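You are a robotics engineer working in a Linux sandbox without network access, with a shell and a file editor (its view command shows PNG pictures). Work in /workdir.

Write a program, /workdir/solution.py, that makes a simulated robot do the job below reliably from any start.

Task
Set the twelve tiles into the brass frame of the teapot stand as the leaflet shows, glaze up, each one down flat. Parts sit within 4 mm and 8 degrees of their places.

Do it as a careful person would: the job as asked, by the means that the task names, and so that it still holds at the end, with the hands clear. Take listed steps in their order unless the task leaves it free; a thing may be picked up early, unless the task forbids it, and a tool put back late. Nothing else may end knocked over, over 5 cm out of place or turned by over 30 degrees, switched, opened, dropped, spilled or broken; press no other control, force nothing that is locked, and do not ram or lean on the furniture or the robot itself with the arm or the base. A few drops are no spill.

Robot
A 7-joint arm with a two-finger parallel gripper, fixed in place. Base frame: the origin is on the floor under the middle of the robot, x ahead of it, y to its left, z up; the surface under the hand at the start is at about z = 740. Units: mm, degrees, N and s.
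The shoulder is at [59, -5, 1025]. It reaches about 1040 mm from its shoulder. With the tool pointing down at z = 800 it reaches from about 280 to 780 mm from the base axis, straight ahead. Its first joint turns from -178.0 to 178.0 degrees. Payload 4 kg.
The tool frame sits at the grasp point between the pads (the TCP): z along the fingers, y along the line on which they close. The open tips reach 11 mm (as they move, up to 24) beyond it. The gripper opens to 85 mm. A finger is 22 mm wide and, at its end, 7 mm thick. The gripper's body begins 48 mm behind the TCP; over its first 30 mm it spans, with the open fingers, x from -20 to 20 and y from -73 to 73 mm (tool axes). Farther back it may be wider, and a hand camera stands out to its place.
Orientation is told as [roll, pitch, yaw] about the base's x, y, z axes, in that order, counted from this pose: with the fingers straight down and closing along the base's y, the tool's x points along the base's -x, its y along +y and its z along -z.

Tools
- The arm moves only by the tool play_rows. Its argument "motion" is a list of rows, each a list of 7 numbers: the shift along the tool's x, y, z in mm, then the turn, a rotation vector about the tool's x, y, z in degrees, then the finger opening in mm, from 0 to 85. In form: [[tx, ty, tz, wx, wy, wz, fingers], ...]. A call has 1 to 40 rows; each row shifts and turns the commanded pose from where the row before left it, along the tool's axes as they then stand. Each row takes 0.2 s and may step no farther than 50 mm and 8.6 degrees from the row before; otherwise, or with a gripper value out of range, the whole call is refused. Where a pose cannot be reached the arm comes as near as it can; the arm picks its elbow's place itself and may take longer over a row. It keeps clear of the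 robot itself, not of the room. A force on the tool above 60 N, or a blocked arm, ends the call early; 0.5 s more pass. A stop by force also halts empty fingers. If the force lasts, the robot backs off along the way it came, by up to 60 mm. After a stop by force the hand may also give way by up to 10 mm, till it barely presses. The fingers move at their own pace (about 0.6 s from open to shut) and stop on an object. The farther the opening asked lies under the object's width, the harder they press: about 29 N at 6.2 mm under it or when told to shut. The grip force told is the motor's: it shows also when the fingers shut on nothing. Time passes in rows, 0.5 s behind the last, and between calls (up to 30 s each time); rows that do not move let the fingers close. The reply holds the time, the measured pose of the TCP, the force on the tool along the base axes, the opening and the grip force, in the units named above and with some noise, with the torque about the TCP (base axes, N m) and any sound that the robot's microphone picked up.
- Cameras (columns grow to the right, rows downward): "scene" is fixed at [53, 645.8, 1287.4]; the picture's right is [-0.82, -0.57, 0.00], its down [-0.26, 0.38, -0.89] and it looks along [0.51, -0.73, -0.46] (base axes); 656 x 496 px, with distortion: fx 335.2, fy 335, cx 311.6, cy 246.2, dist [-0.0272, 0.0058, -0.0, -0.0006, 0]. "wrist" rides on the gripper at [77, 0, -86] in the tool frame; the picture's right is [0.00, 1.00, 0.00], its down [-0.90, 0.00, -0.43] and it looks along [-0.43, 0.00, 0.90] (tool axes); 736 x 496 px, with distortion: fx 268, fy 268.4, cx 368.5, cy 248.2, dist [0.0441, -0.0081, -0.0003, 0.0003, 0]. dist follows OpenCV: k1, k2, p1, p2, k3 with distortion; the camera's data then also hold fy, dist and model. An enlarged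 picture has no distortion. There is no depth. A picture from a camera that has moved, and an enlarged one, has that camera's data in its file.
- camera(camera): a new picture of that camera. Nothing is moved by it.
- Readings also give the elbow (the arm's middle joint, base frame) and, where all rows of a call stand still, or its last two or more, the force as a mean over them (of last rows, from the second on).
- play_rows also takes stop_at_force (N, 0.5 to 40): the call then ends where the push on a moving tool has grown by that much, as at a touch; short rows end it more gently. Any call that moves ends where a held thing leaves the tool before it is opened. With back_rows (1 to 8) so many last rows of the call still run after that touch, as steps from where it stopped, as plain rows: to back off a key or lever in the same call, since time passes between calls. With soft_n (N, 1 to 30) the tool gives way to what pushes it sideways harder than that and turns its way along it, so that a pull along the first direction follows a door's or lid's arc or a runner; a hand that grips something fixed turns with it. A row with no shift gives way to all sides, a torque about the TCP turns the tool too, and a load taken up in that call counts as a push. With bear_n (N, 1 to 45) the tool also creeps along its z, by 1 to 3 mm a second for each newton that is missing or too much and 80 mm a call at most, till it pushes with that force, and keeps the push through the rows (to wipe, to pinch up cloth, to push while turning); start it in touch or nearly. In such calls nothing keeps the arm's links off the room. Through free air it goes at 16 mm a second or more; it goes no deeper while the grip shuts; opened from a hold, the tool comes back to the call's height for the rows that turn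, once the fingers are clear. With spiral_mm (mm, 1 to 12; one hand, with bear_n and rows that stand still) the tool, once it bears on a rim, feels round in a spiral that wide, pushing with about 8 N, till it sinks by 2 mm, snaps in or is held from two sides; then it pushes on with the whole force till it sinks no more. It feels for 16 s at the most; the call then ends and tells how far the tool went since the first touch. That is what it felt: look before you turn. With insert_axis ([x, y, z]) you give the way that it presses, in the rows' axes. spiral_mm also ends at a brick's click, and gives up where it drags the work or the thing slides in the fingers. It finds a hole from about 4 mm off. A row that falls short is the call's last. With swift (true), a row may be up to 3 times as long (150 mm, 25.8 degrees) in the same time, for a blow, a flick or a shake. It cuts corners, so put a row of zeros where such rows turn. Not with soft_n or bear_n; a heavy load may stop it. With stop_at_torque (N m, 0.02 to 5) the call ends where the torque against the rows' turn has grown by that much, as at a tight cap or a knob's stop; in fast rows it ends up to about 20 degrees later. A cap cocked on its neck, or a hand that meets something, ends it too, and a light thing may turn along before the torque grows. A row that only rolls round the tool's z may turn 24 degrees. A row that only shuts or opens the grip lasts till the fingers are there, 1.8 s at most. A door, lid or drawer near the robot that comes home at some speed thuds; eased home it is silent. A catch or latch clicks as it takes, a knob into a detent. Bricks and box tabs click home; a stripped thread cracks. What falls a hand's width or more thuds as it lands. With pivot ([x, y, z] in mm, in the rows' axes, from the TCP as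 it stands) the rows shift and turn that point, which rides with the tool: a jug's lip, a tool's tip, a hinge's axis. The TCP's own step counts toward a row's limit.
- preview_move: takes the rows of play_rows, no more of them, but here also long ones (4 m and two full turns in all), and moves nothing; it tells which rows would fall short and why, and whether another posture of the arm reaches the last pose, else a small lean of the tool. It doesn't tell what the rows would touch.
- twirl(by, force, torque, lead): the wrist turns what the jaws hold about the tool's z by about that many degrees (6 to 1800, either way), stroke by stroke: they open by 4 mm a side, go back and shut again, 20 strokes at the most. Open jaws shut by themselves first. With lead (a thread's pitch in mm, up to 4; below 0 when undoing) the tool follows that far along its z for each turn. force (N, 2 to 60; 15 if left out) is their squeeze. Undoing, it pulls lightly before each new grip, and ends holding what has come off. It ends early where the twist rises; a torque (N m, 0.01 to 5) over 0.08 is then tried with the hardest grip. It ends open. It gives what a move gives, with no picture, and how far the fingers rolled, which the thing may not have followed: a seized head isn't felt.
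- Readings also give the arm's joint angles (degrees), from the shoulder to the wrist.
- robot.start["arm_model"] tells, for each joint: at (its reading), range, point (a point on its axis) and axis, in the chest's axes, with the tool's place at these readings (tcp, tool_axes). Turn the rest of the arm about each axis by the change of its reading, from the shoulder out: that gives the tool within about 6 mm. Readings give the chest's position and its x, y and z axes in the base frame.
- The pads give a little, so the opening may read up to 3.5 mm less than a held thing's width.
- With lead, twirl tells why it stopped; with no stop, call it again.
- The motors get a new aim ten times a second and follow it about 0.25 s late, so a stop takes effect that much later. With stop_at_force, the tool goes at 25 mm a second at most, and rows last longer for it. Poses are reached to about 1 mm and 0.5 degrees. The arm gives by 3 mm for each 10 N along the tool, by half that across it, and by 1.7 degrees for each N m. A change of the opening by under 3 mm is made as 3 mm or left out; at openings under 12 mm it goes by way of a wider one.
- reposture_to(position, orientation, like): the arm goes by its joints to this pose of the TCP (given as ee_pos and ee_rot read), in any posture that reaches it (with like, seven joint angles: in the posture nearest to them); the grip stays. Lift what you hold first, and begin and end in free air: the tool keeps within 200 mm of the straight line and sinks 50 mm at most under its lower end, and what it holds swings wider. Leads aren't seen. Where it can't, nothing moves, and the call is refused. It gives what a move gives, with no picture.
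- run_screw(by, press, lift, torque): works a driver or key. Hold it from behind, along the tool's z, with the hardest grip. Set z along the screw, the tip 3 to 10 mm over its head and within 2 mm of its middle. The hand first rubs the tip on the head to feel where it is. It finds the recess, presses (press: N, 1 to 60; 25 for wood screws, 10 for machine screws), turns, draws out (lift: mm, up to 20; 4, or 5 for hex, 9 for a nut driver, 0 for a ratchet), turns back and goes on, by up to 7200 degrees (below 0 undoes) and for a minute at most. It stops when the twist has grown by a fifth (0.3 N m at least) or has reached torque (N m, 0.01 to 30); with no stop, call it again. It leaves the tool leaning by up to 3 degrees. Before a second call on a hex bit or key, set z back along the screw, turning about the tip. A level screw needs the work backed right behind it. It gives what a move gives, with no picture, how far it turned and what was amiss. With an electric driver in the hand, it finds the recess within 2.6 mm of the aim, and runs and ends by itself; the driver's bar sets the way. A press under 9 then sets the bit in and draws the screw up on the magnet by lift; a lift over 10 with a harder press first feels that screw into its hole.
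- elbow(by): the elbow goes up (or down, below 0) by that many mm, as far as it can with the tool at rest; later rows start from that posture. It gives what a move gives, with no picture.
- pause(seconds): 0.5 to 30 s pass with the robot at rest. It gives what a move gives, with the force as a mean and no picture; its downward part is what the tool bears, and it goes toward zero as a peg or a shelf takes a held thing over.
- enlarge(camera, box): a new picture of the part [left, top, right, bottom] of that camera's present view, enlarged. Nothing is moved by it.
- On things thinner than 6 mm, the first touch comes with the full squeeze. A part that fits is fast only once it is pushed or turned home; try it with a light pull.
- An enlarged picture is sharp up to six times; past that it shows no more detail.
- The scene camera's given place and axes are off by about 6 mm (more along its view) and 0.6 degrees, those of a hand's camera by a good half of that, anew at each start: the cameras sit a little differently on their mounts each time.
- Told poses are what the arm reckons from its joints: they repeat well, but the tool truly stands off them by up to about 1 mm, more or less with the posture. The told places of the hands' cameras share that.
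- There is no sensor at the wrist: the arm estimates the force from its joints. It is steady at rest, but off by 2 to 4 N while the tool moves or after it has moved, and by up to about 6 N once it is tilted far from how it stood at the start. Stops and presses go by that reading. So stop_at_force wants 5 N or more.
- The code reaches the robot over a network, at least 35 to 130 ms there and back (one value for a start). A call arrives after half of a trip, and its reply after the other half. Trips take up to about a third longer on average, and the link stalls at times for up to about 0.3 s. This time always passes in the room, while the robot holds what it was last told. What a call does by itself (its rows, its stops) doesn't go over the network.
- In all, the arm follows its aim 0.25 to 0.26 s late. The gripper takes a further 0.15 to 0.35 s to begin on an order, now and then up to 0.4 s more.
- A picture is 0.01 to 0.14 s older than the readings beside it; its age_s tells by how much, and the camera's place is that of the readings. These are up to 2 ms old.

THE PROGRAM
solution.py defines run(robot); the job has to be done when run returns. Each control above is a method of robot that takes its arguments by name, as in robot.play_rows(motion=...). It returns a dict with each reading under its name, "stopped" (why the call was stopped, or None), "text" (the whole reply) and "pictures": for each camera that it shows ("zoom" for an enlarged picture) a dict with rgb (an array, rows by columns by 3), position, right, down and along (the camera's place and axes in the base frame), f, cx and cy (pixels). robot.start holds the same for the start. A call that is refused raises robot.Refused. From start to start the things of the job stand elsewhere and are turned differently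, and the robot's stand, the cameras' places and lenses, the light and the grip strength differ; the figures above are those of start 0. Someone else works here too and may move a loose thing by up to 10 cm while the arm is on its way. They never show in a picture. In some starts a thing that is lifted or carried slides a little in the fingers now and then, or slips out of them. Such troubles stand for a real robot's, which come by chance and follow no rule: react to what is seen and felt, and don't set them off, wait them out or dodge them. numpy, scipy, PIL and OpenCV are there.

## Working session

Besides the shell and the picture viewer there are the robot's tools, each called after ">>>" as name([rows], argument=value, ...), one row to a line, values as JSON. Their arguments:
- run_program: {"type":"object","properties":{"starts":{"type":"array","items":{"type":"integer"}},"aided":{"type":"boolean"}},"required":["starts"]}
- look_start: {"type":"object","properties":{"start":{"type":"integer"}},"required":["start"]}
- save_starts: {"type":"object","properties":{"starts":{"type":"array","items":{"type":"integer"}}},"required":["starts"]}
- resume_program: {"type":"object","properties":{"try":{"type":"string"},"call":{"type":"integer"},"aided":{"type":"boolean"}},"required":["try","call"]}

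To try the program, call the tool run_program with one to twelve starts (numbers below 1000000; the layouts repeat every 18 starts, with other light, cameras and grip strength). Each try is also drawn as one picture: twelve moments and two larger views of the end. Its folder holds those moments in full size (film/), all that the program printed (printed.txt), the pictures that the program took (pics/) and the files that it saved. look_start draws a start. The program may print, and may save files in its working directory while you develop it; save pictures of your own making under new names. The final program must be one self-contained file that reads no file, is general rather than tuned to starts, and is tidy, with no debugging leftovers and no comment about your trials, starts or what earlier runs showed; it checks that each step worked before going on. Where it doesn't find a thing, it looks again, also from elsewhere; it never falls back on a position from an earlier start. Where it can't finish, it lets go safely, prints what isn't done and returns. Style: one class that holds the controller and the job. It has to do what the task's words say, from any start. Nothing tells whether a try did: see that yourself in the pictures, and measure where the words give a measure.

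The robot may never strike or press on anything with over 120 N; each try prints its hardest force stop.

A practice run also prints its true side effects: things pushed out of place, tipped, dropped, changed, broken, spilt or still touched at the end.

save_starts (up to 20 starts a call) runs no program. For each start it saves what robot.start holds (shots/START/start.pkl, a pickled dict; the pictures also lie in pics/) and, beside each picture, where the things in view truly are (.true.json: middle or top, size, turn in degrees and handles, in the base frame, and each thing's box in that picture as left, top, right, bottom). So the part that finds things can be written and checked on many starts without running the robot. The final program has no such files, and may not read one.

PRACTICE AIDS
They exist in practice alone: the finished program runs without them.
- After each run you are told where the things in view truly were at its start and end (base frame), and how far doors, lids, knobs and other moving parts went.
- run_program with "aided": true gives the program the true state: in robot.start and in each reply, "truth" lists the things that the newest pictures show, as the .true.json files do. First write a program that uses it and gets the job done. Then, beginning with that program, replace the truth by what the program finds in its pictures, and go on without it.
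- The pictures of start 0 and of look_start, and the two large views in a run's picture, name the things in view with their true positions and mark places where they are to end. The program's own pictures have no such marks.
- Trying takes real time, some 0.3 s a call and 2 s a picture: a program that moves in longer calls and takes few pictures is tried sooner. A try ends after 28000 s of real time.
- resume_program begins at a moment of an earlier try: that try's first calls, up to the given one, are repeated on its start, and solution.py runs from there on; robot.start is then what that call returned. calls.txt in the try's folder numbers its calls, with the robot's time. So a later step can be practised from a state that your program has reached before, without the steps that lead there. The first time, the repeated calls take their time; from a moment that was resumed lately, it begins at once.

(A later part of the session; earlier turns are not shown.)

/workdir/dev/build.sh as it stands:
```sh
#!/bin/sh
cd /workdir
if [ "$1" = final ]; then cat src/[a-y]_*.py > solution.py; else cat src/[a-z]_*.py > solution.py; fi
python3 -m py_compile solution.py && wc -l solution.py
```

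```bash
cd /workdir && cat src/c_fit.py src/d_find.py
```

```text
def seen_edges(thing, view, others):
    """The edges that count and are not hidden. Of a tile on its side, all count alike."""
    edges = thing.shape.edges.copy()
    if stands(thing):
        edges[:, 9] = 1
    edges = edges[edges[:, 9] > 0]
    return edges[visible(view, apply(thing.pose, edges[:, :3]), [thing, *others])]


def edge_match(view, field, scale, places, edges):
    """For each of the poses, how well the edges agree with a field of the scaled picture."""
    at = project(view, apply(places, edges[:, :3]))
    way = project(view, apply(places, edges[:, :3] + edges[:, 3:6])) - at + 1e-9
    found = sample(field, (at + 0.5 + 0.5j) * scale - 0.5 - 0.5j)
    match = -((found[..., 0] - 1j * found[..., 1]) * (way / abs(way)) ** 2).real
    return (match * in_picture(view, at)) @ edges[:, 9] / edges[:, 9].sum()


def matcher(view, point):
    """A function that gives edge_match for poses near a point, with the edges blurred by so many mm."""
    density = pixels_per_mm(view, point)
    scale = min(1.0, 3 / density)
    field = edge_field(cv2.resize(view.image, None, fx=scale, fy=scale, interpolation=cv2.INTER_AREA), 0.7)

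    @functools.cache
    def blurred(blur):
        width = max(0.5, blur * density * scale)
        return cv2.GaussianBlur(field, (0, 0), width) * np.float32(max(1, width / 1.5))

    return lambda places, edges, blur: edge_match(view, blurred(blur), scale, places, edges) if len(edges) else 0


def search(thing, views, spread, others, count=600):
    """Moves a thing to where its edges match the views best, within about twice the spread."""
    matchers = [matcher(view, thing.pose[:3, 3]) for view in views]
    seen = [seen_edges(thing, view, others) for view in views]
    chance = np.random.default_rng(0)
    mean, covariance = np.zeros(6), np.diag(spread ** 2)
    for blur in np.geomspace(max(0.4, 0.35 * spread[0]), 0.3 * thing.shape.grain, 7):
        steps = chance.multivariate_normal(mean, covariance, count)
        places = shifted(thing.pose, steps)
        merit = sum(match(places, edges[::len(edges) // 150 + 1], blur) for match, edges in zip(matchers, seen))
        best = steps[np.argsort(0.004 * ((steps / spread) ** 2).sum(1) - merit)[:count // 20]]
        mean, covariance = best.mean(0), 1.3 * np.cov(best.T) + np.diag((0.02 * spread) ** 2)
    thing.pose = shifted(thing.pose, mean)


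def measure_edges(thing, view, edges, window):
    """How far each edge lies off in the view, how that changes with the pose, and how clear it is.

    Lengths come in units of the view's accuracy.
    """
    density = pixels_per_mm(view, thing.pose[:3, 3])
    accuracy = max(0.6, 0.15 * density)
    at = project(view, apply(thing.pose, edges[:, :3]))
    way = project(view, apply(thing.pose, edges[:, :3] + 0.1 * edges[:, 3:6])) - at
    normal = 1j * way / abs(way)
    offsets = np.arange(-10, 10.1, 0.25)
    profile = np.mean([sample(view.image, at[:, None] + normal[:, None] * accuracy * (offsets + 1j * tap))
                       for tap in range(-3, 4)], 0)
    slope = norm(ndimage.gaussian_filter1d(profile, 3, axis=1, order=1), axis=2) * 4
    slope = ndimage.gaussian_filter1d(slope, 2, axis=1)
    peaks = (slope[:, 1:-1] >= slope[:, :-2]) & (slope[:, 1:-1] > slope[:, 2:])
    rating = peaks * slope[:, 1:-1] * np.exp(-0.5 * (offsets[1:-1] / window) ** 2)
    index = rating.argmax(1) + 1
    before, top, after = (slope[np.arange(len(at)), index + k] for k in (-1, 0, 1))
    off = offsets[index] + 0.125 * (after - before) / np.maximum(2 * top - before - after, 1e-6)
    floor = 1.5 * np.percentile(slope, 20) + 0.03
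    clarity = peaks.any(1) * top ** 2 / (top ** 2 + floor ** 2)
    moved = [*apply(shifted(thing.pose, 0.01 * np.eye(6)), edges[:, :3]),
             apply(thing.pose, edges[:, :3] + 0.01 * edges[:, 6:9])]
    change = ((project(view, np.array(moved)) - at) / normal).real.T / (0.01 * accuracy)
    return np.clip(off, -10, 10), change, clarity


def fit(thing, views, doubt, others=()):
    """Fits a thing's pose to the views and returns its score, the share of its edges that is there.

    doubt: how far the pose may be off sideways, in height, in tilt and in yaw.
    """
    prior, spread = thing.pose, np.array(doubt, float)[[0, 0, 1, 2, 2, 3]]
    origin = pose(*prior[:3, 3])
    search(thing, views, spread, others)
    seen = [seen_edges(thing, view, others) for view in views]
    thing.score = 0.0
    if any((edges[:, 9] == 1).sum() < 0.15 * (thing.shape.edges[:, 9] == 1).sum() for edges in seen):
        return thing.score
    weight = np.vstack(seen)[:, 9] ** 2
    stiffness = np.diag(1 / np.r_[spread, 0.1] ** 2)        # the seventh unknown widens the outline
    for window in (4, 2.5, 2):
        measured = [measure_edges(thing, view, edges, window) for view, edges in zip(views, seen)]
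        off, change, clarity = map(np.concatenate, zip(*measured))
        drift = np.r_[step_of(inv(origin) @ thing.pose @ inv(prior) @ origin), 0]
        step = np.zeros(7)
        for softness in (window, 2, 1, 1):
            pull = change.T * weight * clarity / (1 + ((off - change @ step) / softness) ** 2)
            step = np.linalg.solve(pull @ change + stiffness, pull @ off - stiffness @ drift)
        thing.pose = shifted(thing.pose, step[:6])
    thing.score = np.average(clarity * np.exp(-0.5 * ((off - change @ step) / 1.5) ** 2), weights=weight)
    return thing.score


def solve_mount(cameras, sightings, height):
    """The camera's mount error, from poses of the level frame as seen through told cameras.

    Also returns the frame's pose and the largest distance by which a sighting disagrees.
    """
    def misfits(unknown):
        frame = inv(pose(*unknown[6:8], height, unknown[8]))
        return np.array([step_of(frame @ camera @ pose_of(unknown[:6]) @ inv(camera) @ seen)
                         for camera, seen in zip(cameras, sightings)])

    def residuals(unknown):
        return np.r_[(misfits(unknown) / [0.2, 0.2, 0.2, 0.1, 0.1, 0.1]).ravel(), unknown[:6] / [4, 4, 4, 0.5, 0.5, 0.5]]

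    best = optimize.least_squares(residuals, np.r_[np.zeros(6), sightings[0][:2, 3], yaw_of(sightings[0])]).x
    return pose_of(best[:6]), pose(*best[6:8], height, best[8]), norm(misfits(best)[:, :3], axis=1).max()


def find_frame(view, centre, half, level, others):
    """The frame that fits best within a rectangle, with its top about on that level; or None."""
    frames = [new_thing("frame", raised(place, 5))
              for _, place in candidates(view, "frame", centre, half, level - 5, 0.35)[:4]]
    best = max(frames, key=lambda frame: fit(frame, [view], (3, 4, 0.6, 2), others), default=None)
    return best if best and best.score > 0.72 else None


def find_leaflet(view, frame):
    """The leaflet, sought all round the frame, which it roughly faces; or None."""
    chance = np.random.default_rng(0)
    bearing, distance, turn = chance.uniform([-180, 190, -45], [180, 480, 45], (60000, 3)).T
    steps = np.zeros((len(bearing), 6))
    steps[:, 0], steps[:, 1] = distance * np.cos(np.radians(bearing)), distance * np.sin(np.radians(bearing))
    steps[:, 5] = bearing + turn - 90
    places = pose(*frame.pose[:3, 3] - [0, 0, FRAME]) @ pose_of(steps)
    field, edges = edge_field(view.image, 3.0), SHAPES["leaflet"].edges[::3]
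    match = np.concatenate([edge_match(view, field, 1, part, edges) for part in np.split(places, 12)])
    tried = []
    for place in places[np.argsort(-match)[:200]]:
        if len(tried) < 10 and all(apart(place, other.pose) > 25 for other in tried):
            tried.append(new_thing("leaflet", place))

    def evidence(leaflet):
        fit(leaflet, [view], (14, 3, 0.4, 4))
        return (fit(leaflet, [view], (4, 3, 0.4, 1)) - 0.6) * len(seen_edges(leaflet, view, []))

    best = max(tried, key=evidence)
    best = max((new_thing("leaflet", best.pose @ pose(x=shift)) for shift in (0, -138, 138)), key=evidence)
    return best if best.score > 0.72 and len(seen_edges(best, view, [])) > 50 else None


def glaze_colour(tile, view, others):
    """The name of the colour on a tile's top, or None if that is hidden."""
    points = apply(tile.pose, tile.shape.plain)
    points = points[visible(view, points, others)]
    if len(points) < 2:
        return None
    red, green, blue = np.median(sample(view.image, project(view, points)[None])[0], 0) + 1
    tint = complex(np.log(red / green), np.log(blue / green))
    if abs(tint) < 0.09:
        return "white" if tile.kind == "star" else "black"
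    return min(HUES, key=lambda name: abs(wrap(HUES[name] - np.angle(tint, deg=True))))


def share_seen(thing, view, others):
    return (seen_edges(thing, view, others)[:, 9] == 1).sum() / (thing.shape.edges[:, 9] == 1).sum()


def refit(tile, view, slack, others=(), trust=1.0):
    """Fits a tile within the slack of its pose; returns whether it kept its height and tilt.

    It does if it scores above the trust with them, or if a free fit finds them much the same.
    """
    expected = tile.pose
    if fit(tile, [view], (slack, 0.05, 0.05, 2.5), others) > trust:
        return True
    free, far = new_thing(tile.kind, expected), new_thing(tile.kind, expected)
    if fit(free, [view], (slack, 2.5, 3, 2.5), others) < 0.85:
        fit(far, [view], (4, 5, 9, 6), others)
        if fit(far, [view], (1, 2, 2, 1.5), others) > free.score + 0.04:
            free = far
    lift = abs(apply(free.pose - expected, tile.shape.corners)[:, 2]).max()
    if free.score < tile.score or lift < HEIGHT_ERROR[tile.kind] and free.score < tile.score + 0.15:
        return True
    tile.pose, tile.score = free.pose, free.score
    return False


def find_fallen(views, kind, spots):
    """The tiles near the spots that fit two views, however they lie but glaze down.

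    spots: points on the surfaces there, a few mm apart. The first view is from above.
    """
    outline, centre = SHAPES[kind], spots.mean(0)
    match = matcher(views[0], centre)
    rests = [pose(z=TILE + 5)] + [pose(z=TILE) @ tipped(outline, side, 90) for side in outline.sides[:3]]
    shifts = np.zeros((len(spots), 4, 4))
    shifts[:, :3, 3] = spots - centre
    guesses = []
    for rest, yaw in itertools.product(rests, range(0, 360, 10)):
        place = pose(*centre, yaw) @ pose(*-apply(rest, outline.body).mean(0)[:2]) @ rest
        edges = seen_edges(new_thing(kind, place), views[0], [])
        scores = np.zeros(len(spots)) + match(place + shifts, edges[::len(edges) // 50 + 1], 1.0)
        guesses += [(scores[i], new_thing(kind, place + shifts[i])) for i in np.argsort(-scores)[:6]]
    groups = []
    for _, guess in sorted(guesses, key=lambda guess: -guess[0]):
        group = next((group for group in groups if spacing(group[0], guess) < 18), None)
        if group is None:
            groups.append([guess])
        elif len(group) < 8 and all(misfit(other, guess.pose) > 7 for other in group):
            group.append(guess)
    for tile in sum(groups[:6], []):
        if fit(tile, views[:1], (2.5, 1, 8, 6)) > 0.45:
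            fit(tile, views, (1.5, 5, 10, 3))
            fit(tile, views, (0.8, 1.5, 4, 2))
    best = (max(group, key=lambda tile: tile.score) for group in groups[:6])
    return sorted((tile for tile in best if tile.score > 0.5), key=lambda tile: -tile.score)


def joints(place, others):
    """For a star at each of the poses, how wide its joint with each of the others is."""
    widths = []
    for other in others:
        outline = other.shape.solids[-1].outline
        relative = inv(other.pose) @ place
        mine = outline_distance(outline, apply(relative, SHAPES["star"].corners))
        theirs = outline_distance(STAR, apply(inv(relative), on_top(outline)))
        widths.append(np.minimum(mine.min(-1), theirs.min(-1)))
    return np.array(widths)
```

```bash
cd /workdir && cat src/e_arm.py src/z_dev.py; cat dev/x_drop.py; cat dev/ed.py dev/sum.sh dev/lg.sh
```

```text
# ------------------------------------------------------------ arm and hand

SHOULDER = np.array([60.0, 0, 0])   # as seen from the chest
UPPER_ARM, FOREARM, HAND = 420.8, 314.3, 309.5
REACH = 712.0                       # from the shoulder to the wrist, with the elbow still bent
DOWN = pose(roll=180)
CAMERA = pose(77, 0, -86, pitch=-25.55) @ pose(yaw=90)
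OPEN, SHUT = 85.0, 0.0
RELEASE = 7.0                       # how much the fingers open to let a tile go
TIPPING = 40.0                      # how far they are open to push a standing tile over
HOVER = TILE + 8                    # how high over its seat a tile is carried
HAND_SPHERES = np.array([[0, -45, -48, 28], [0, 45, -48, 28], [0, 0, -90, 45], [0, 0, -140, 55],
                         [77, -35, -98, 32], [77, 0, -98, 32], [77, 35, -98, 32],
                         [0, 0, -195, 60], [0, 0, -250, 60], [0, 0, -HAND, 65]])

# A grip: where on the tile's top, which way the pads lie, how wide the tile is there, and what the pads
# hold: a limb (from that point on, clear of the other limbs), a single tip each, or two tips each.
GRIPS = {
    "corner": [Record(at=pose(yaw=45), width=40.4, holds="tip", cost=0),
               Record(at=pose(-4.6, -10.46, yaw=0), width=7.68, holds="limb", cost=30),
               Record(at=pose(-10.46, -4.6, yaw=90), width=7.68, holds="limb", cost=30)],
    "edge": [Record(at=pose(0, -5.0, yaw=90), width=16.76, holds="limb", cost=0),
             Record(at=pose(10.0, -10.81, yaw=0), width=7.68, holds="limb", cost=25),
             Record(at=pose(-10.0, -10.81, yaw=180), width=7.68, holds="limb", cost=25)],
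    "star": [Record(at=pose(yaw=22.5 + yaw), width=55.0, holds="tips", cost=0) for yaw in (0, 45, 90, 135)],
}
DEPTHS = {"corner": (5.5, 8.5, 11.5), "edge": (5.5, 10.5), "star": (6.0,)}


def tool_pose(x, y, z, head, lean=0.0):
    """head: the bearing of the camera's side; lean: how far the fingers tip towards that side."""
    return pose(x, y, z, head, -lean) @ DOWN


def raised(place, by):
    return pose(z=by) @ place


def face_grip(tile):
    """The grip on the glaze and the base of a standing tile."""
    side = upward(tile)
    at = pose(*summit(tile.shape, side) - TILE / 2 * UP, side + 90, roll=90)
    return Record(at=at, width=TILE, holds="tip", cost=0)


def tipping(tile, flat, tool):
    """Tool poses in which a pad pushes a standing tile over, to lie at the flat pose."""
    side = upward(tile)
    spot = summit(tile.shape, side) - 4.5 * pose(yaw=side)[:3, 0]
    glaze = (flat @ tipped(tile.shape, side, 90))[:3, 2]
    pad = apply(tool, np.array([[0, np.sign(glaze @ tool[:3, 1]) * TIPPING / 2, finger_reach(TIPPING)]]))
    return [pose(*(apply(flat @ tipped(tile.shape, side, angle), spot[None]) - pad)[0]) @ tool
            for angle in range(90, 19, -7)]


def grip_pose(grip, flipped, lean, depth):
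    """The tool's pose on a tile, with the pads' ends that deep under its top where they hold it."""
    tips = tool_pose(0, 0, -depth, 0, lean)
    if grip.holds == "tip":             # leaning pads reach deepest near their lower corner
        tips = tips @ pose(x=np.clip(lean / 4, -7, 7))
    elif grip.holds == "limb":
        slant = np.radians(abs(lean))
        rear = -11 * np.cos(slant) - depth * np.tan(slant)
        front = min(11 * np.cos(slant), depth / max(np.tan(slant), 1e-6) - 11 * np.cos(slant))
        low, high = (rear, front) if lean >= 0 else (-front, -rear)
        tips = pose(-high if flipped else -low, 0, 11 * np.sin(slant)) @ tips
    return grip.at @ pose(yaw=180 * flipped) @ tips @ pose(z=-finger_reach(grip.width))


def finger_points(opening):
    """Points on the ends of both fingers, in the tool's axes."""
    grid = itertools.product(np.linspace(-11, 11, 7), ((0, 0), (3.5, 0), (7, 0), (0, 8), (8, 8), (18, 15)), (-1, 1))
    return np.array([[x, side * (opening / 2 + out), finger_reach(opening) - up] for x, (out, up), side in grid])


def solids_near(points, distance, things):
    """The solids of the things near some points, each with the points in its own axes."""
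    for thing in things:
        if norm(points[:, :2] - thing.pose[:2, 3], axis=1).min() < thing.shape.radius + distance:
            for solid in thing.shape.solids:
                yield solid, apply(inv(thing.pose @ solid.place), points)


def gap(points, radii, things):
    """The least room between some spheres and the things."""
    return min(((prism_distance(solid, local) - radii).min()
                for solid, local in solids_near(points, np.max(radii) + 30, things)), default=np.inf)


def rise_to_clear(points, margin, things):
    """How far the points have to rise to keep a margin from level things."""
    return max((np.max(solid.high + margin - local[outline_distance(solid.outline, local) < margin, 2], initial=0)
                for solid, local in solids_near(points, margin, things)), default=0)



# ======== development logging only ========
import time as _time, pickle as _pickle, traceback as _tb, sys as _sys
np.set_printoptions(suppress=True, linewidth=200, precision=2)
_log = open("log.txt", "w"); _S = Record(n=0, me=None, t0=_time.time(), view=0)
def log(*a):
    print(f"[{_S.n} {_S.me.reading['time'] if _S.me else 0:.0f}s]", *[' '.join(str(x).split()) for x in a], file=_log, flush=True)
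def _p(T): return f"({T[0,3]:.2f} {T[1,3]:.2f} {T[2,3]:.2f} y{yaw_of(T):.1f} t{tilt_of(T):.1f})"
class _Robot:
    def __init__(s, r): s._r = r; s.start = r.start; s.Refused = r.Refused
    def __getattr__(s, name):
        f = getattr(s._r, name)
        def call(**kw):
            _S.n += 1; t = _time.time()
            r = f(**kw)
            if "ee_pos" in r:
                log(name, len(kw.get("motion", [])), "F" if "stop_at_force" in kw else "", r["ee_pos"], r["ee_rot"], "w", r["grip_width"], "f", r["force"], "q", np.round(r["joint angles"]).astype(int), "el", round(r["elbow"][2]), r["stopped"] or "", [k + ':' + str(r[k]) for k in r if 'sound' in k or 'heard' in k] or "", f"{_time.time()-t:.1f}")
            elif "truth" in r: _S.truth = r["truth"]
            return r
        return call
_fit0, _view0 = fit, make_view
def make_view(picture, mount_error, opening):
    v = _view0(picture, mount_error, opening); v.n = _S.n
    me = _S.me
    _pickle.dump(dict(pic={k: x for k, x in picture.items() if k != 'rgb'}, mount=mount_error, opening=opening, table=me.table, held=me.held and me.held.kind, hold=me.hold, tool=me.tool,
                      things=[(t.kind, t.colour, t.pose, bool(t.slot)) for t in me.things()]), open(f"v{_S.n:03d}.pkl", "wb"))
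    return v
def fit(thing, view, doubt, others=()):
    before = thing.pose; s = _fit0(thing, view, doubt, others)
    who = _sys._getframe(1).f_code.co_name
    if who == "refit": who = _sys._getframe(2).f_code.co_name + ("L" if doubt[1] < .1 else "F")
    if who not in ("evidence", "spot_tiles", "find_fallen", "<lambda>"):
        rel = ""
        if _S.me.frame is not None and thing.kind in GRIPS and apart(thing.pose, _S.me.frame.pose) < 90:
            T = min((_S.me.frame.pose @ q for sl in SLOTS if sl.kind == thing.kind for q in seats(sl)), key=lambda T: misfit(thing, T))
            rel = f"SEAT {step_of(inv(T) @ thing.pose)}"
        log("   fit", who, thing.kind, f"{s:.2f}", _p(thing.pose), "d", step_of(inv(before) @ thing.pose), rel)
    if who not in ("evidence",):
        _pickle.dump((_S.n, who, thing.kind, before, doubt, thing.pose, s), _S.fits); _S.fits.flush()
    return s
_S.fits = open("fits.pkl", "wb")
def _wrap(name, after):
    f = getattr(TileSetter, name)
    def g(self, *a, **k):
        t = _time.time()
        try: r = f(self, *a, **k)
        except RuntimeError as e:
            if not hasattr(e, "said"): log("TROUBLE in", name, e); e.said = 1
            raise
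        after(self, a, r, _time.time() - t); return r
    setattr(TileSetter, name, g)
_wrap("find_furniture", lambda s, a, r, t: log("FURNITURE", [(x.kind, _p(x.pose)) for x in [s.frame, s.leaflet, *s.trays]]))
_wrap("calibrate", lambda s, a, r, t: log("CAL", step_of(s.mount_error), s.table, _p(s.frame.pose)))
_wrap("find_tiles", lambda s, a, r, t: log("TILES", len(s.tiles), [(x.colour, _p(x.pose), round(float(x.score), 2)) for x in s.tiles if not x.slot]))
_wrap("take", lambda s, a, r, t: log("TOOK", a[0].colour, _p(a[0].pose), "grip", a[1].width, f"cost {a[1].cost:.0f} lean {tilt_of(a[1].on_tile @ DOWN):.0f}", "hold", s.hold[:3, 3]))
_wrap("park", lambda s, a, r, t: log("PARKED", _p(a[0])))
_wrap("insert", lambda s, a, r, t: None)
_ff = find_fallen
def find_fallen(views, kind, spots):
    t = _time.time(); _pickle.dump((kind, spots), open(f"ff{_S.n:03d}{kind}.pkl", "wb")); r = _ff(views, kind, spots)
    log("FALLEN", kind, [(_p(x.pose), round(float(x.score), 2)) for x in r], f"{_time.time()-t:.0f}s"); return r
_wrap("work", lambda s, a, r, t: None)
_wrap("survey", lambda s, a, r, t: None)
_wrap("touch", lambda s, a, r, t: log("TOUCH", a[0], r))
_wrap("make_room", lambda s, a, r, t: r and log("NUDGED"))
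def _off(s, t):
    q = min((q for sl in SLOTS if sl.kind == t.kind for q in seats(sl)), key=lambda q: misfit(t, s.frame.pose @ q)); L = inv(s.frame.pose) @ t.pose
    return f"{t.kind[0]}{'' if t.slot else '!'}{L[0,3]-q[0,3]:+.1f}{L[1,3]-q[1,3]:+.1f}/{t.score:.2f}"
_wrap("inspect", lambda s, a, r, t: log("CHECK", sum(bool(x.slot) for x in s.tiles), *[_off(s, x) for x in s.tiles if apart(x.pose, s.frame.pose) < 75], "J", *[f"{s.pocket(sl).joint:.1f}" for sl in STEPS[-1] if s.is_empty(sl)]))
_follow = TileSetter.follow
def follow(self, poses, **o):
    r = _follow(self, poses, **o)
    log("      drift", step_of(inv(poses[-1]) @ self.tool))
    return r
TileSetter.follow = follow
def run(robot):
    _S.me = None
    me = TileSetter(_Robot(robot)); _S.me = me
    if "STOP_AFTER" in globals():
        _i = me.inspect
        def insp():
            _i()
            if sum(bool(t.slot) for t in me.tiles) >= STOP_AFTER: raise SystemExit
        me.inspect = insp
    try: me.run()
    except SystemExit: print("dev stop")
    except Exception:
        log(_tb.format_exc()); print(_tb.format_exc()[-700:])
    print(f"calls {_S.n} robot {me.reading['time']:.0f}s real {_time.time()-_S.t0:.0f}s")

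def _exp(self):
    self.survey()
    rng = np.random.default_rng(int(self.table * 1000))
    for k in range(9):
        try:
            kind = ["corner", "edge", "corner", "star", "corner", "edge"][k % 6]
            opts = [(t, g) for t in self.tiles if t.kind == kind and tilt_of(t.pose) < 3 for g in self.grips(t, (-10, 0)) if g.cost < 30]
            if not opts: continue
            tile, g = opts[rng.integers(len(opts))]
            self.take(tile, g); self.lift()
            for _ in range(3000):
                x, y = rng.uniform(560, 750), rng.uniform(-250, 450)
                tool = tool_pose(x, y, 800, self.bearing((x, y)) + rng.uniform(-100, 100), rng.choice([0, 0, 35, 50]) if kind != "star" else 0) @ pose(roll=rng.uniform(-12, 12))
                tool = raised(tool, self.table + FRAME + 8 - apply(tool @ self.hold, tile.shape.body)[:, 2].min())
                if self.can_stand(tool, 40, 3) and self.finger_gap(tool, 85, tile) > 2: break
            self.travel(tool); P = tile.pose; self.held = None; self.set_fingers(g.width + 25); self.opening = OPEN; self.move(raised(self.aimed, 50))
            log("EXP drop", kind, _p(P))
            self.tiles = [t for t in self.tiles if t is not tile]; n = len(self.tiles)
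            self.spot_fallen(self.handled.point, [kind])
            if len(self.tiles) == n: log("EXP not found"); continue
            tile = self.tiles[-1]; log("EXP found", _p(tile.pose), f"low {body(tile)[:, 2].min():.1f} score {tile.score:.2f}")
            if misfit(tile, self.resting_pose(tile.pose)) > 3:
                def refind():
                    self.tiles = [t for t in self.tiles if t is not tile]; self.spot_fallen(self.handled.point, [kind]); log("EXP after tipping", _p(self.tiles[-1].pose), self.tiles[-1].score)
                self.find_tiles = refind
                log("EXP shifted", self.shift_tile([tile]))
        except RuntimeError as e:
            log("EXP FAIL", e); self.let_go(); self.tiles = [t for t in self.tiles if t is not tile]; self.go_to_lookout()
TileSetter.run = _exp
import os; os.chdir('/workdir')
def sub(path, old, new):
    s=open(path).read(); assert s.count(old)==1,(path,old,s.count(old)); open(path,'w').write(s.replace(old,new))
def between(path, a, b, new):
    s=open(path).read(); i=s.index(a); j=s.index(b,i) if b else len(s); open(path,'w').write(s[:i]+new+s[j:])
A='src/a_geometry.py'; B='src/b_vision.py'; C='src/c_fit.py'; D='src/d_find.py'; E='src/e_arm.py'; J='src/f_job.py'; Z='src/z_dev.py'
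#!/bin/sh
# dev/sum.sh RUNPREFIX [pattern]
for d in /workdir/runs/$1*; do echo "== $d"; grep -h "${2:-TOOK\|TROUBLE\|PARKED\|Trace\|Error}" $d/log.txt | cut -c1-${3:-150}; grep CHECK $d/log.txt | tail -1 | cut -c1-260; done
#!/bin/sh
# dev/lg.sh RUN from to
awk -v a=$2 -v b=$3 '{n=substr($1,2)+0; if(n>=a&&n<=b)print}' /workdir/runs/$1*/log.txt | grep -v "${4:-drift}" | sed 's/ q \[.*el [0-9]*//; s/play_rows/P/' | cut -c1-${5:-165}
```

```bash
cd /workdir && sed -n 290,412p src/f_job.py; dev/build.sh; cat dev/ff.py dev/ov2.py
```

```text
            seen = find_frame(view, centre[:2], (125, 125), centre[2], [])
            if not seen or apart(seen.pose, self.frame.pose) > 25:
                raise RuntimeError("the frame is not where it was")
            fit(seen, [view], (3, 4, 0.7, 1.5))
            cameras.append(view.camera)
            sightings.append(turned_like(seen.pose, self.frame.pose))

        sight(0, 20, -60)
        sight(0, 20, 60)
        height = self.touch(sightings[-1][:3, 3])
        for twist in (110, -110, 0):
            sight(twist, 0, 0)
        mount_error, place, disagreement = solve_mount(cameras, sightings, height)
        if disagreement > 2.0 or norm(mount_error[:3, 3]) > 15:
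            raise RuntimeError("the views of the frame disagree")
        self.mount_error, self.table, self.calibrated = mount_error, height - FRAME, True
        self.put_frame(place)

    def missing(self, kind):
        """The colours of the tiles of a kind that are not yet found."""
        wanted = Counter(slot.colour for slot in SLOTS if slot.kind == kind)
        return list((wanted - Counter(tile.colour for tile in self.tiles)).elements())

    def is_new(self, tile):
        return tile.colour in self.missing(tile.kind) and all(
            spacing(tile, other) > 14 for other in self.tiles if other.kind == tile.kind)

    def spot_tiles(self, centre, half):
        """Adds the tiles that a picture of a level rectangle shows."""
        view = self.look(np.r_[centre, self.table + 18], half)
        for kind, least in (("star", 0.35), ("edge", 0.5), ("corner", 0.42)):
            colours, found = self.missing(kind), []
            for _, place in candidates(view, kind, centre, half, self.table + 18, least)[:40] if colours else []:
                tile = new_thing(kind, place)
                if len(found) < 10 and glaze_colour(tile, view, [self.leaflet]) in colours:
                    fit(tile, [view], (2, 3, 0.5, 4), [self.leaflet])
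                    tile.colour = glaze_colour(tile, view, [self.leaflet])
                    found.append(tile)
            for tile in sorted(found, key=lambda tile: -tile.score):
                if tile.score > 0.83 and self.is_new(tile) and share_seen(tile, view, [self.leaflet]) > 0.85:
                    tile.pose = self.resting_pose(tile.pose)
                    fit(tile, [view], (1.5, 0.05, 0.05, 1), [self.leaflet])
                    self.tiles.append(tile)

    def spot_fallen(self, point, kinds):
        """Adds the tiles round a point that two close views show, also tilted and standing ones."""
        centre, views = np.r_[point, self.table + 12], []
        for twist, lean in ((0, 25), (-60 if self.bearing(point) < 0 else 60, 0)):
            self.go_and_face(centre, 250, twist, lean)
            views.append(self.look(centre, (90, 90)))
        grid = point + np.array(list(itertools.product(range(-75, 76, 3), repeat=2)))
        spots = np.c_[grid, [self.floor_at(spot) for spot in grid]]
        for kind in filter(self.missing, kinds):
            for tile in find_fallen(views, kind, spots):
                colour = [*self.missing(kind), None][0]
                tile.colour = colour if stands(tile) else glaze_colour(tile, views[0], [])
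                room = min(gap(body(tile), 0, self.things()), body(tile)[:, 2].min() - self.table)
                if tile.score > 0.7 and abs(room) < 2.5 and self.is_new(tile):
                    self.tiles.append(tile)

    def find_tiles(self):
        """Seeks the tiles that are not yet set: where one was last handled, strip by strip, then from close by."""
        self.tiles = [tile for tile in self.tiles if tile.slot]
        if self.handled:
            with suppress(RuntimeError):
                self.spot_fallen(self.handled.point, [self.handled.kind])
        for x, y in ((520, 90), (520, -260), (520, 440), (620, 265), (620, -85), (500, 540), (500, -450)):
            if len(self.tiles) < len(SLOTS):
                self.travel(self.viewpoint(x, y, 320))
            for ahead in (140, 320, -40):
                if len(self.tiles) < len(SLOTS):
                    self.spot_tiles((x + ahead, y), (135, 215))
        middle = self.handled.point if self.handled else self.frame.pose[:2, 3]
        cells = np.array(list(itertools.product((520, 650, 780), range(-400, 650, 130))))
        for cell in sorted(cells, key=lambda cell: norm(cell - middle))[:9 if self.handled else None]:
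            if len(self.tiles) < len(SLOTS):
                with suppress(RuntimeError):
                    self.spot_fallen(cell, GRIPS)

    # ---- planning

    def grips(self, tile, leans):
        """The ways in which the tile can be taken as it lies, with what each costs."""
        kinds = [face_grip(tile)] if stands(tile) else GRIPS[tile.kind]
        for grip, flipped, lean, depth in itertools.product(kinds, (0, 1), leans, DEPTHS[tile.kind]):
            on_tile = grip_pose(grip, flipped, lean, depth)
            tool = tile.pose @ on_tile
            if not self.can_stand(tool, 40):
                continue
            play = next((play for play in (12, 6) if self.finger_gap(tool, grip.width + play, tile) > 1.2), 0)
            if play:
                blind = grip.holds == "limb" and not flipped
                bite = depth - (grip.holds != "tip") * 11 * abs(np.sin(np.radians(lean)))
                failures = sum(norm(step_of(inv(failed) @ tool)) < 20 for failed in self.failed_grips)
                cost = grip.cost + abs(lean) - 2 * min(depth, 10.5) - play + abs(self.posture(tool)[5]) / 15
                yield Record(on_tile=on_tile, width=grip.width, opening=grip.width + play,
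                             cost=cost + 8 * max(5.5 - bite, 0) + 40 * blind + 25 * failures)

    def release_height(self, tool, width, tile):
        """How far over its place a tile has to be let go, for the fingers to stay clear."""
        points = apply(tool, np.r_[finger_points(width), finger_points(width + RELEASE)])
        return rise_to_clear(points, 0.5, [self.frame, *(other for other in self.tiles if other is not tile)])

    def pocket(self, slot):
        """The roomiest pose for a star in its slot, its narrowest joint, and the tile that crowds it most."""
        seat = self.frame.pose @ slot.seat
        border = [tile for tile in self.tiles if tile.slot and tile.kind != "star" and apart(tile.pose, seat) < 50]
        steps = np.array([[x, y, 0, 0, 0, turn] for x, y, turn in
                          itertools.product(np.linspace(-1.6, 1.6, 17), np.linspace(-1.6, 1.6, 17), (-1, 0, 1))])
        widths = joints(seat @ pose_of(steps), [self.frame, *border]).min(0)
        best = np.argmax(widths - 0.1 * norm(steps, axis=1))
        crowder = border[np.argmin(joints(seat, border))] if border else None
        return Record(seat=slot.seat @ pose_of(steps[best]), joint=widths[best], crowder=crowder)

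    def plan_setting(self, tile, slots):
        """The best grip and slot for setting a tile straight from where it lies; or None."""
        best = None
        for grip in sorted(self.grips(tile, (0, 5, -5, 10, -10, 15, -15, 20)), key=lambda grip: grip.cost):
            for slot in (slot for slot in slots if slot.colour == tile.colour):
                for seat in seats(slot):
                    tool = self.frame.pose @ seat @ grip.on_tile
                    cost = grip.cost + abs(self.posture(tool)[5]) / 10
                    if (best is None or cost < best.cost) and self.can_stand(tool, 45, 2):
1508 solution.py
# offline: python3 dev/ff.py RUN:n ... reruns find_fallen on the two views that end at call n, draws the finds
from ov import *
from multiprocessing import Pool
def one(a):
    r,n=a.split(':'); run=glob.glob(f'runs/{r}')[0]; n=int(n); ns=[int(f[-7:-4]) for f in num(glob.glob(f'{run}/v*.pkl'))]
    v0,T,d=load(run,ns[ns.index(n)-1]); v1,_,_=load(run,n); ims=[]; o=[]; th=[]
    for f in glob.glob(f'{run}/ff{n:03d}*.pkl'):
        kind,spots=pickle.load(open(f,'rb')); t0=time.time(); R=find_fallen([v0,v1],kind,spots); th+=R
        o.append(f"{a} {kind} {time.time()-t0:.0f}s "+' '.join(f"({body(t).mean(0).round()} low{body(t)[:,2].min():.1f} t{tilt_of(t.pose):.0f} {t.colour} {t.score:.2f})" for t in R))
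    for v in (v0,v1):
        im=(v.image**2).astype(np.uint8)[...,::-1].copy()
        for t in th:
            for p in project(v,apply(t.pose,seen_edges(t,v,T)[:,:3])): cv2.circle(im,(int(p.real*8),int(p.imag*8)),8,(255,0,255),-1,cv2.LINE_AA,3)
        cv2.putText(im,a,(8,20),0,.6,(0,255,0),2); ims.append(im)
    return o,ims
if __name__=='__main__':
    R=Pool(2).map(one,sys.argv[1:])
    for o,_ in R: print('\n'.join(o))
    mont(sum((i for _,i in R),[]),'my/m1.png',4,490)
# python3 dev/ov2.py cols RUN:n[:k] ... overlays of fit k (default last) on that call's picture
from ov import *
ims=[]; cols=int(sys.argv[1])
for a in sys.argv[2:]:
    a=a.split(':'); run=glob.glob(f'runs/{a[0]}')[0]; n=int(a[1]); v,T,d=load(run,n); f=[x for x in fits(run) if x[0]==n]
    if len(a)>2 and a[2]=='x' or not f: th=[]
    else: f=f[int(a[2]) if len(a)>2 else -1]; th=[new_thing(f[2],f[5])]
    im=draw(v,th,1.0); cv2.putText(im,':'.join(a)+(f' {f[6]:.2f}' if th else ''),(8,20),0,.6,(0,255,0),2); ims.append(im)
mont(ims,'my/m1.png',cols,min(736,1950//cols))
```

```bash
cd /workdir && export OMP_NUM_THREADS=1 OPENBLAS_NUM_THREADS=1 && cat dev/ov.py | head -40; python3 dev/ff.py 016_start1:140 016_start1:183 016_start12:185 016_start14:67 016_start17:156 016_start17:224
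```

```text
# python3 dev/ov.py RUN cols n1 n2 ... : overlays of the last fit made on these calls' pictures
from lib import *
import json
import re
def num(L): return sorted(L,key=lambda f:int(re.findall(r'\d+',f.split('/')[-1])[0]))
def fits(run):
    out=[]
    with open(f'{run}/fits.pkl','rb') as f:
        while True:
            try: out.append(pickle.load(f))
            except EOFError: return out
def load(run,n):
    d=pickle.load(open(f'{run}/v{n:03d}.pkl','rb')); p=dict(d['pic']); p['rgb']=cv2.imread(num(glob.glob(f'{run}/pics/*_zoom.png'))[num(glob.glob(f'{run}/v*.pkl')).index(f'{run}/v{n:03d}.pkl')])[...,::-1]
    v=make_view(p,d['mount'],d['opening']); T=[]
    for k,c,P,sl in d['things']: t=new_thing(k,P); t.colour=c; t.slot=sl; T.append(t)
    if d['held']: h=new_thing(d['held'],d['tool']@d['hold']); T.append(h)
    return v,T,d
if __name__=='__main__':
    run=glob.glob(f'runs/{sys.argv[1]}*')[0]; F=fits(run); ims=[]; cols=int(sys.argv[2])
    for n in map(int,sys.argv[3:]):
        v,T,d=load(run,n); f=[x for x in F if x[0]==n]
        th=[new_thing(x[2],x[5]) for x in (f if f and f[0][1] in('spot_tiles','find_furniture') else f[-1:])]
        im=draw(v,th,1.5,[t for t in T if th and t.kind in GRIPS and (t.kind!=th[0].kind or apart(t.pose,th[0].pose)>15)]); cv2.putText(im,f'{n} '+(f'{f[-1][6]:.2f}' if f else ''),(8,30),0,1,(0,255,0),2); ims.append(im)
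    mont(ims,'my/m1.png',cols,min(1104,1950//cols))
016_start1:140 corner 19s ([ 698. -127.  753.] low744.4 t4 None 0.72) ([652. -72. 752.] low744.5 t1 None 0.71) ([652. -72. 752.] low744.5 t1 None 0.71) ([ 697. -127.  752.] low744.5 t2 None 0.71) ([ 690. -109.  755.] low743.5 t91 None 0.70) ([750. -33. 740.] low727.6 t22 None 0.58)
016_start1:183 edge 24s ([668. 303. 753.] low745.2 t1 None 0.90) ([634. 355. 752.] low743.0 t8 None 0.79) ([639. 232. 748.] low735.3 t34 None 0.68) ([656. 232. 748.] low735.5 t37 None 0.68) ([585. 232. 748.] low734.9 t34 None 0.66)
016_start12:185 edge 27s ([592. 186. 745.] low727.2 t91 None 0.72) ([677. 120. 759.] low741.8 t68 None 0.69) ([534. 109. 748.] low730.4 t79 None 0.67) ([670.  92. 757.] low741.9 t68 None 0.65) ([538. 123. 748.] low730.3 t79 None 0.62) ([550. 170. 765.] low749.7 t102 None 0.60)
016_start14:67 edge 22s ([659. 306. 752.] low744.0 t0 None 0.95) ([691. 288. 755.] low743.8 t90 None 0.81) ([783. 348. 749.] low731.5 t45 None 0.68) ([781. 288. 750.] low736.3 t31 None 0.67) ([783. 349. 745.] low726.9 t41 None 0.66) ([760. 288. 755.] low740.7 t22 None 0.62)
016_start17:156 corner 18s ([678.  54. 757.] low749.3 t1 None 0.86) ([696.  36. 756.] low748.3 t1 None 0.85) ([712.  58. 755.] low746.3 t89 None 0.58) ([719. -21. 748.] low739.5 t86 None 0.52)
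016_start17:224 edge 22s ([634. 205. 759.] low744.3 t117 None 0.68) ([653. 133. 746.] low733.7 t32 None 0.62) ([588. 134. 737.] low727.7 t6 None 0.60) ([547. 136. 748.] low739.3 t6 None 0.54) ([567. 141. 759.] low742.9 t120 None 0.54) ([624. 224. 748.] low738.3 t5 None 0.54)
```

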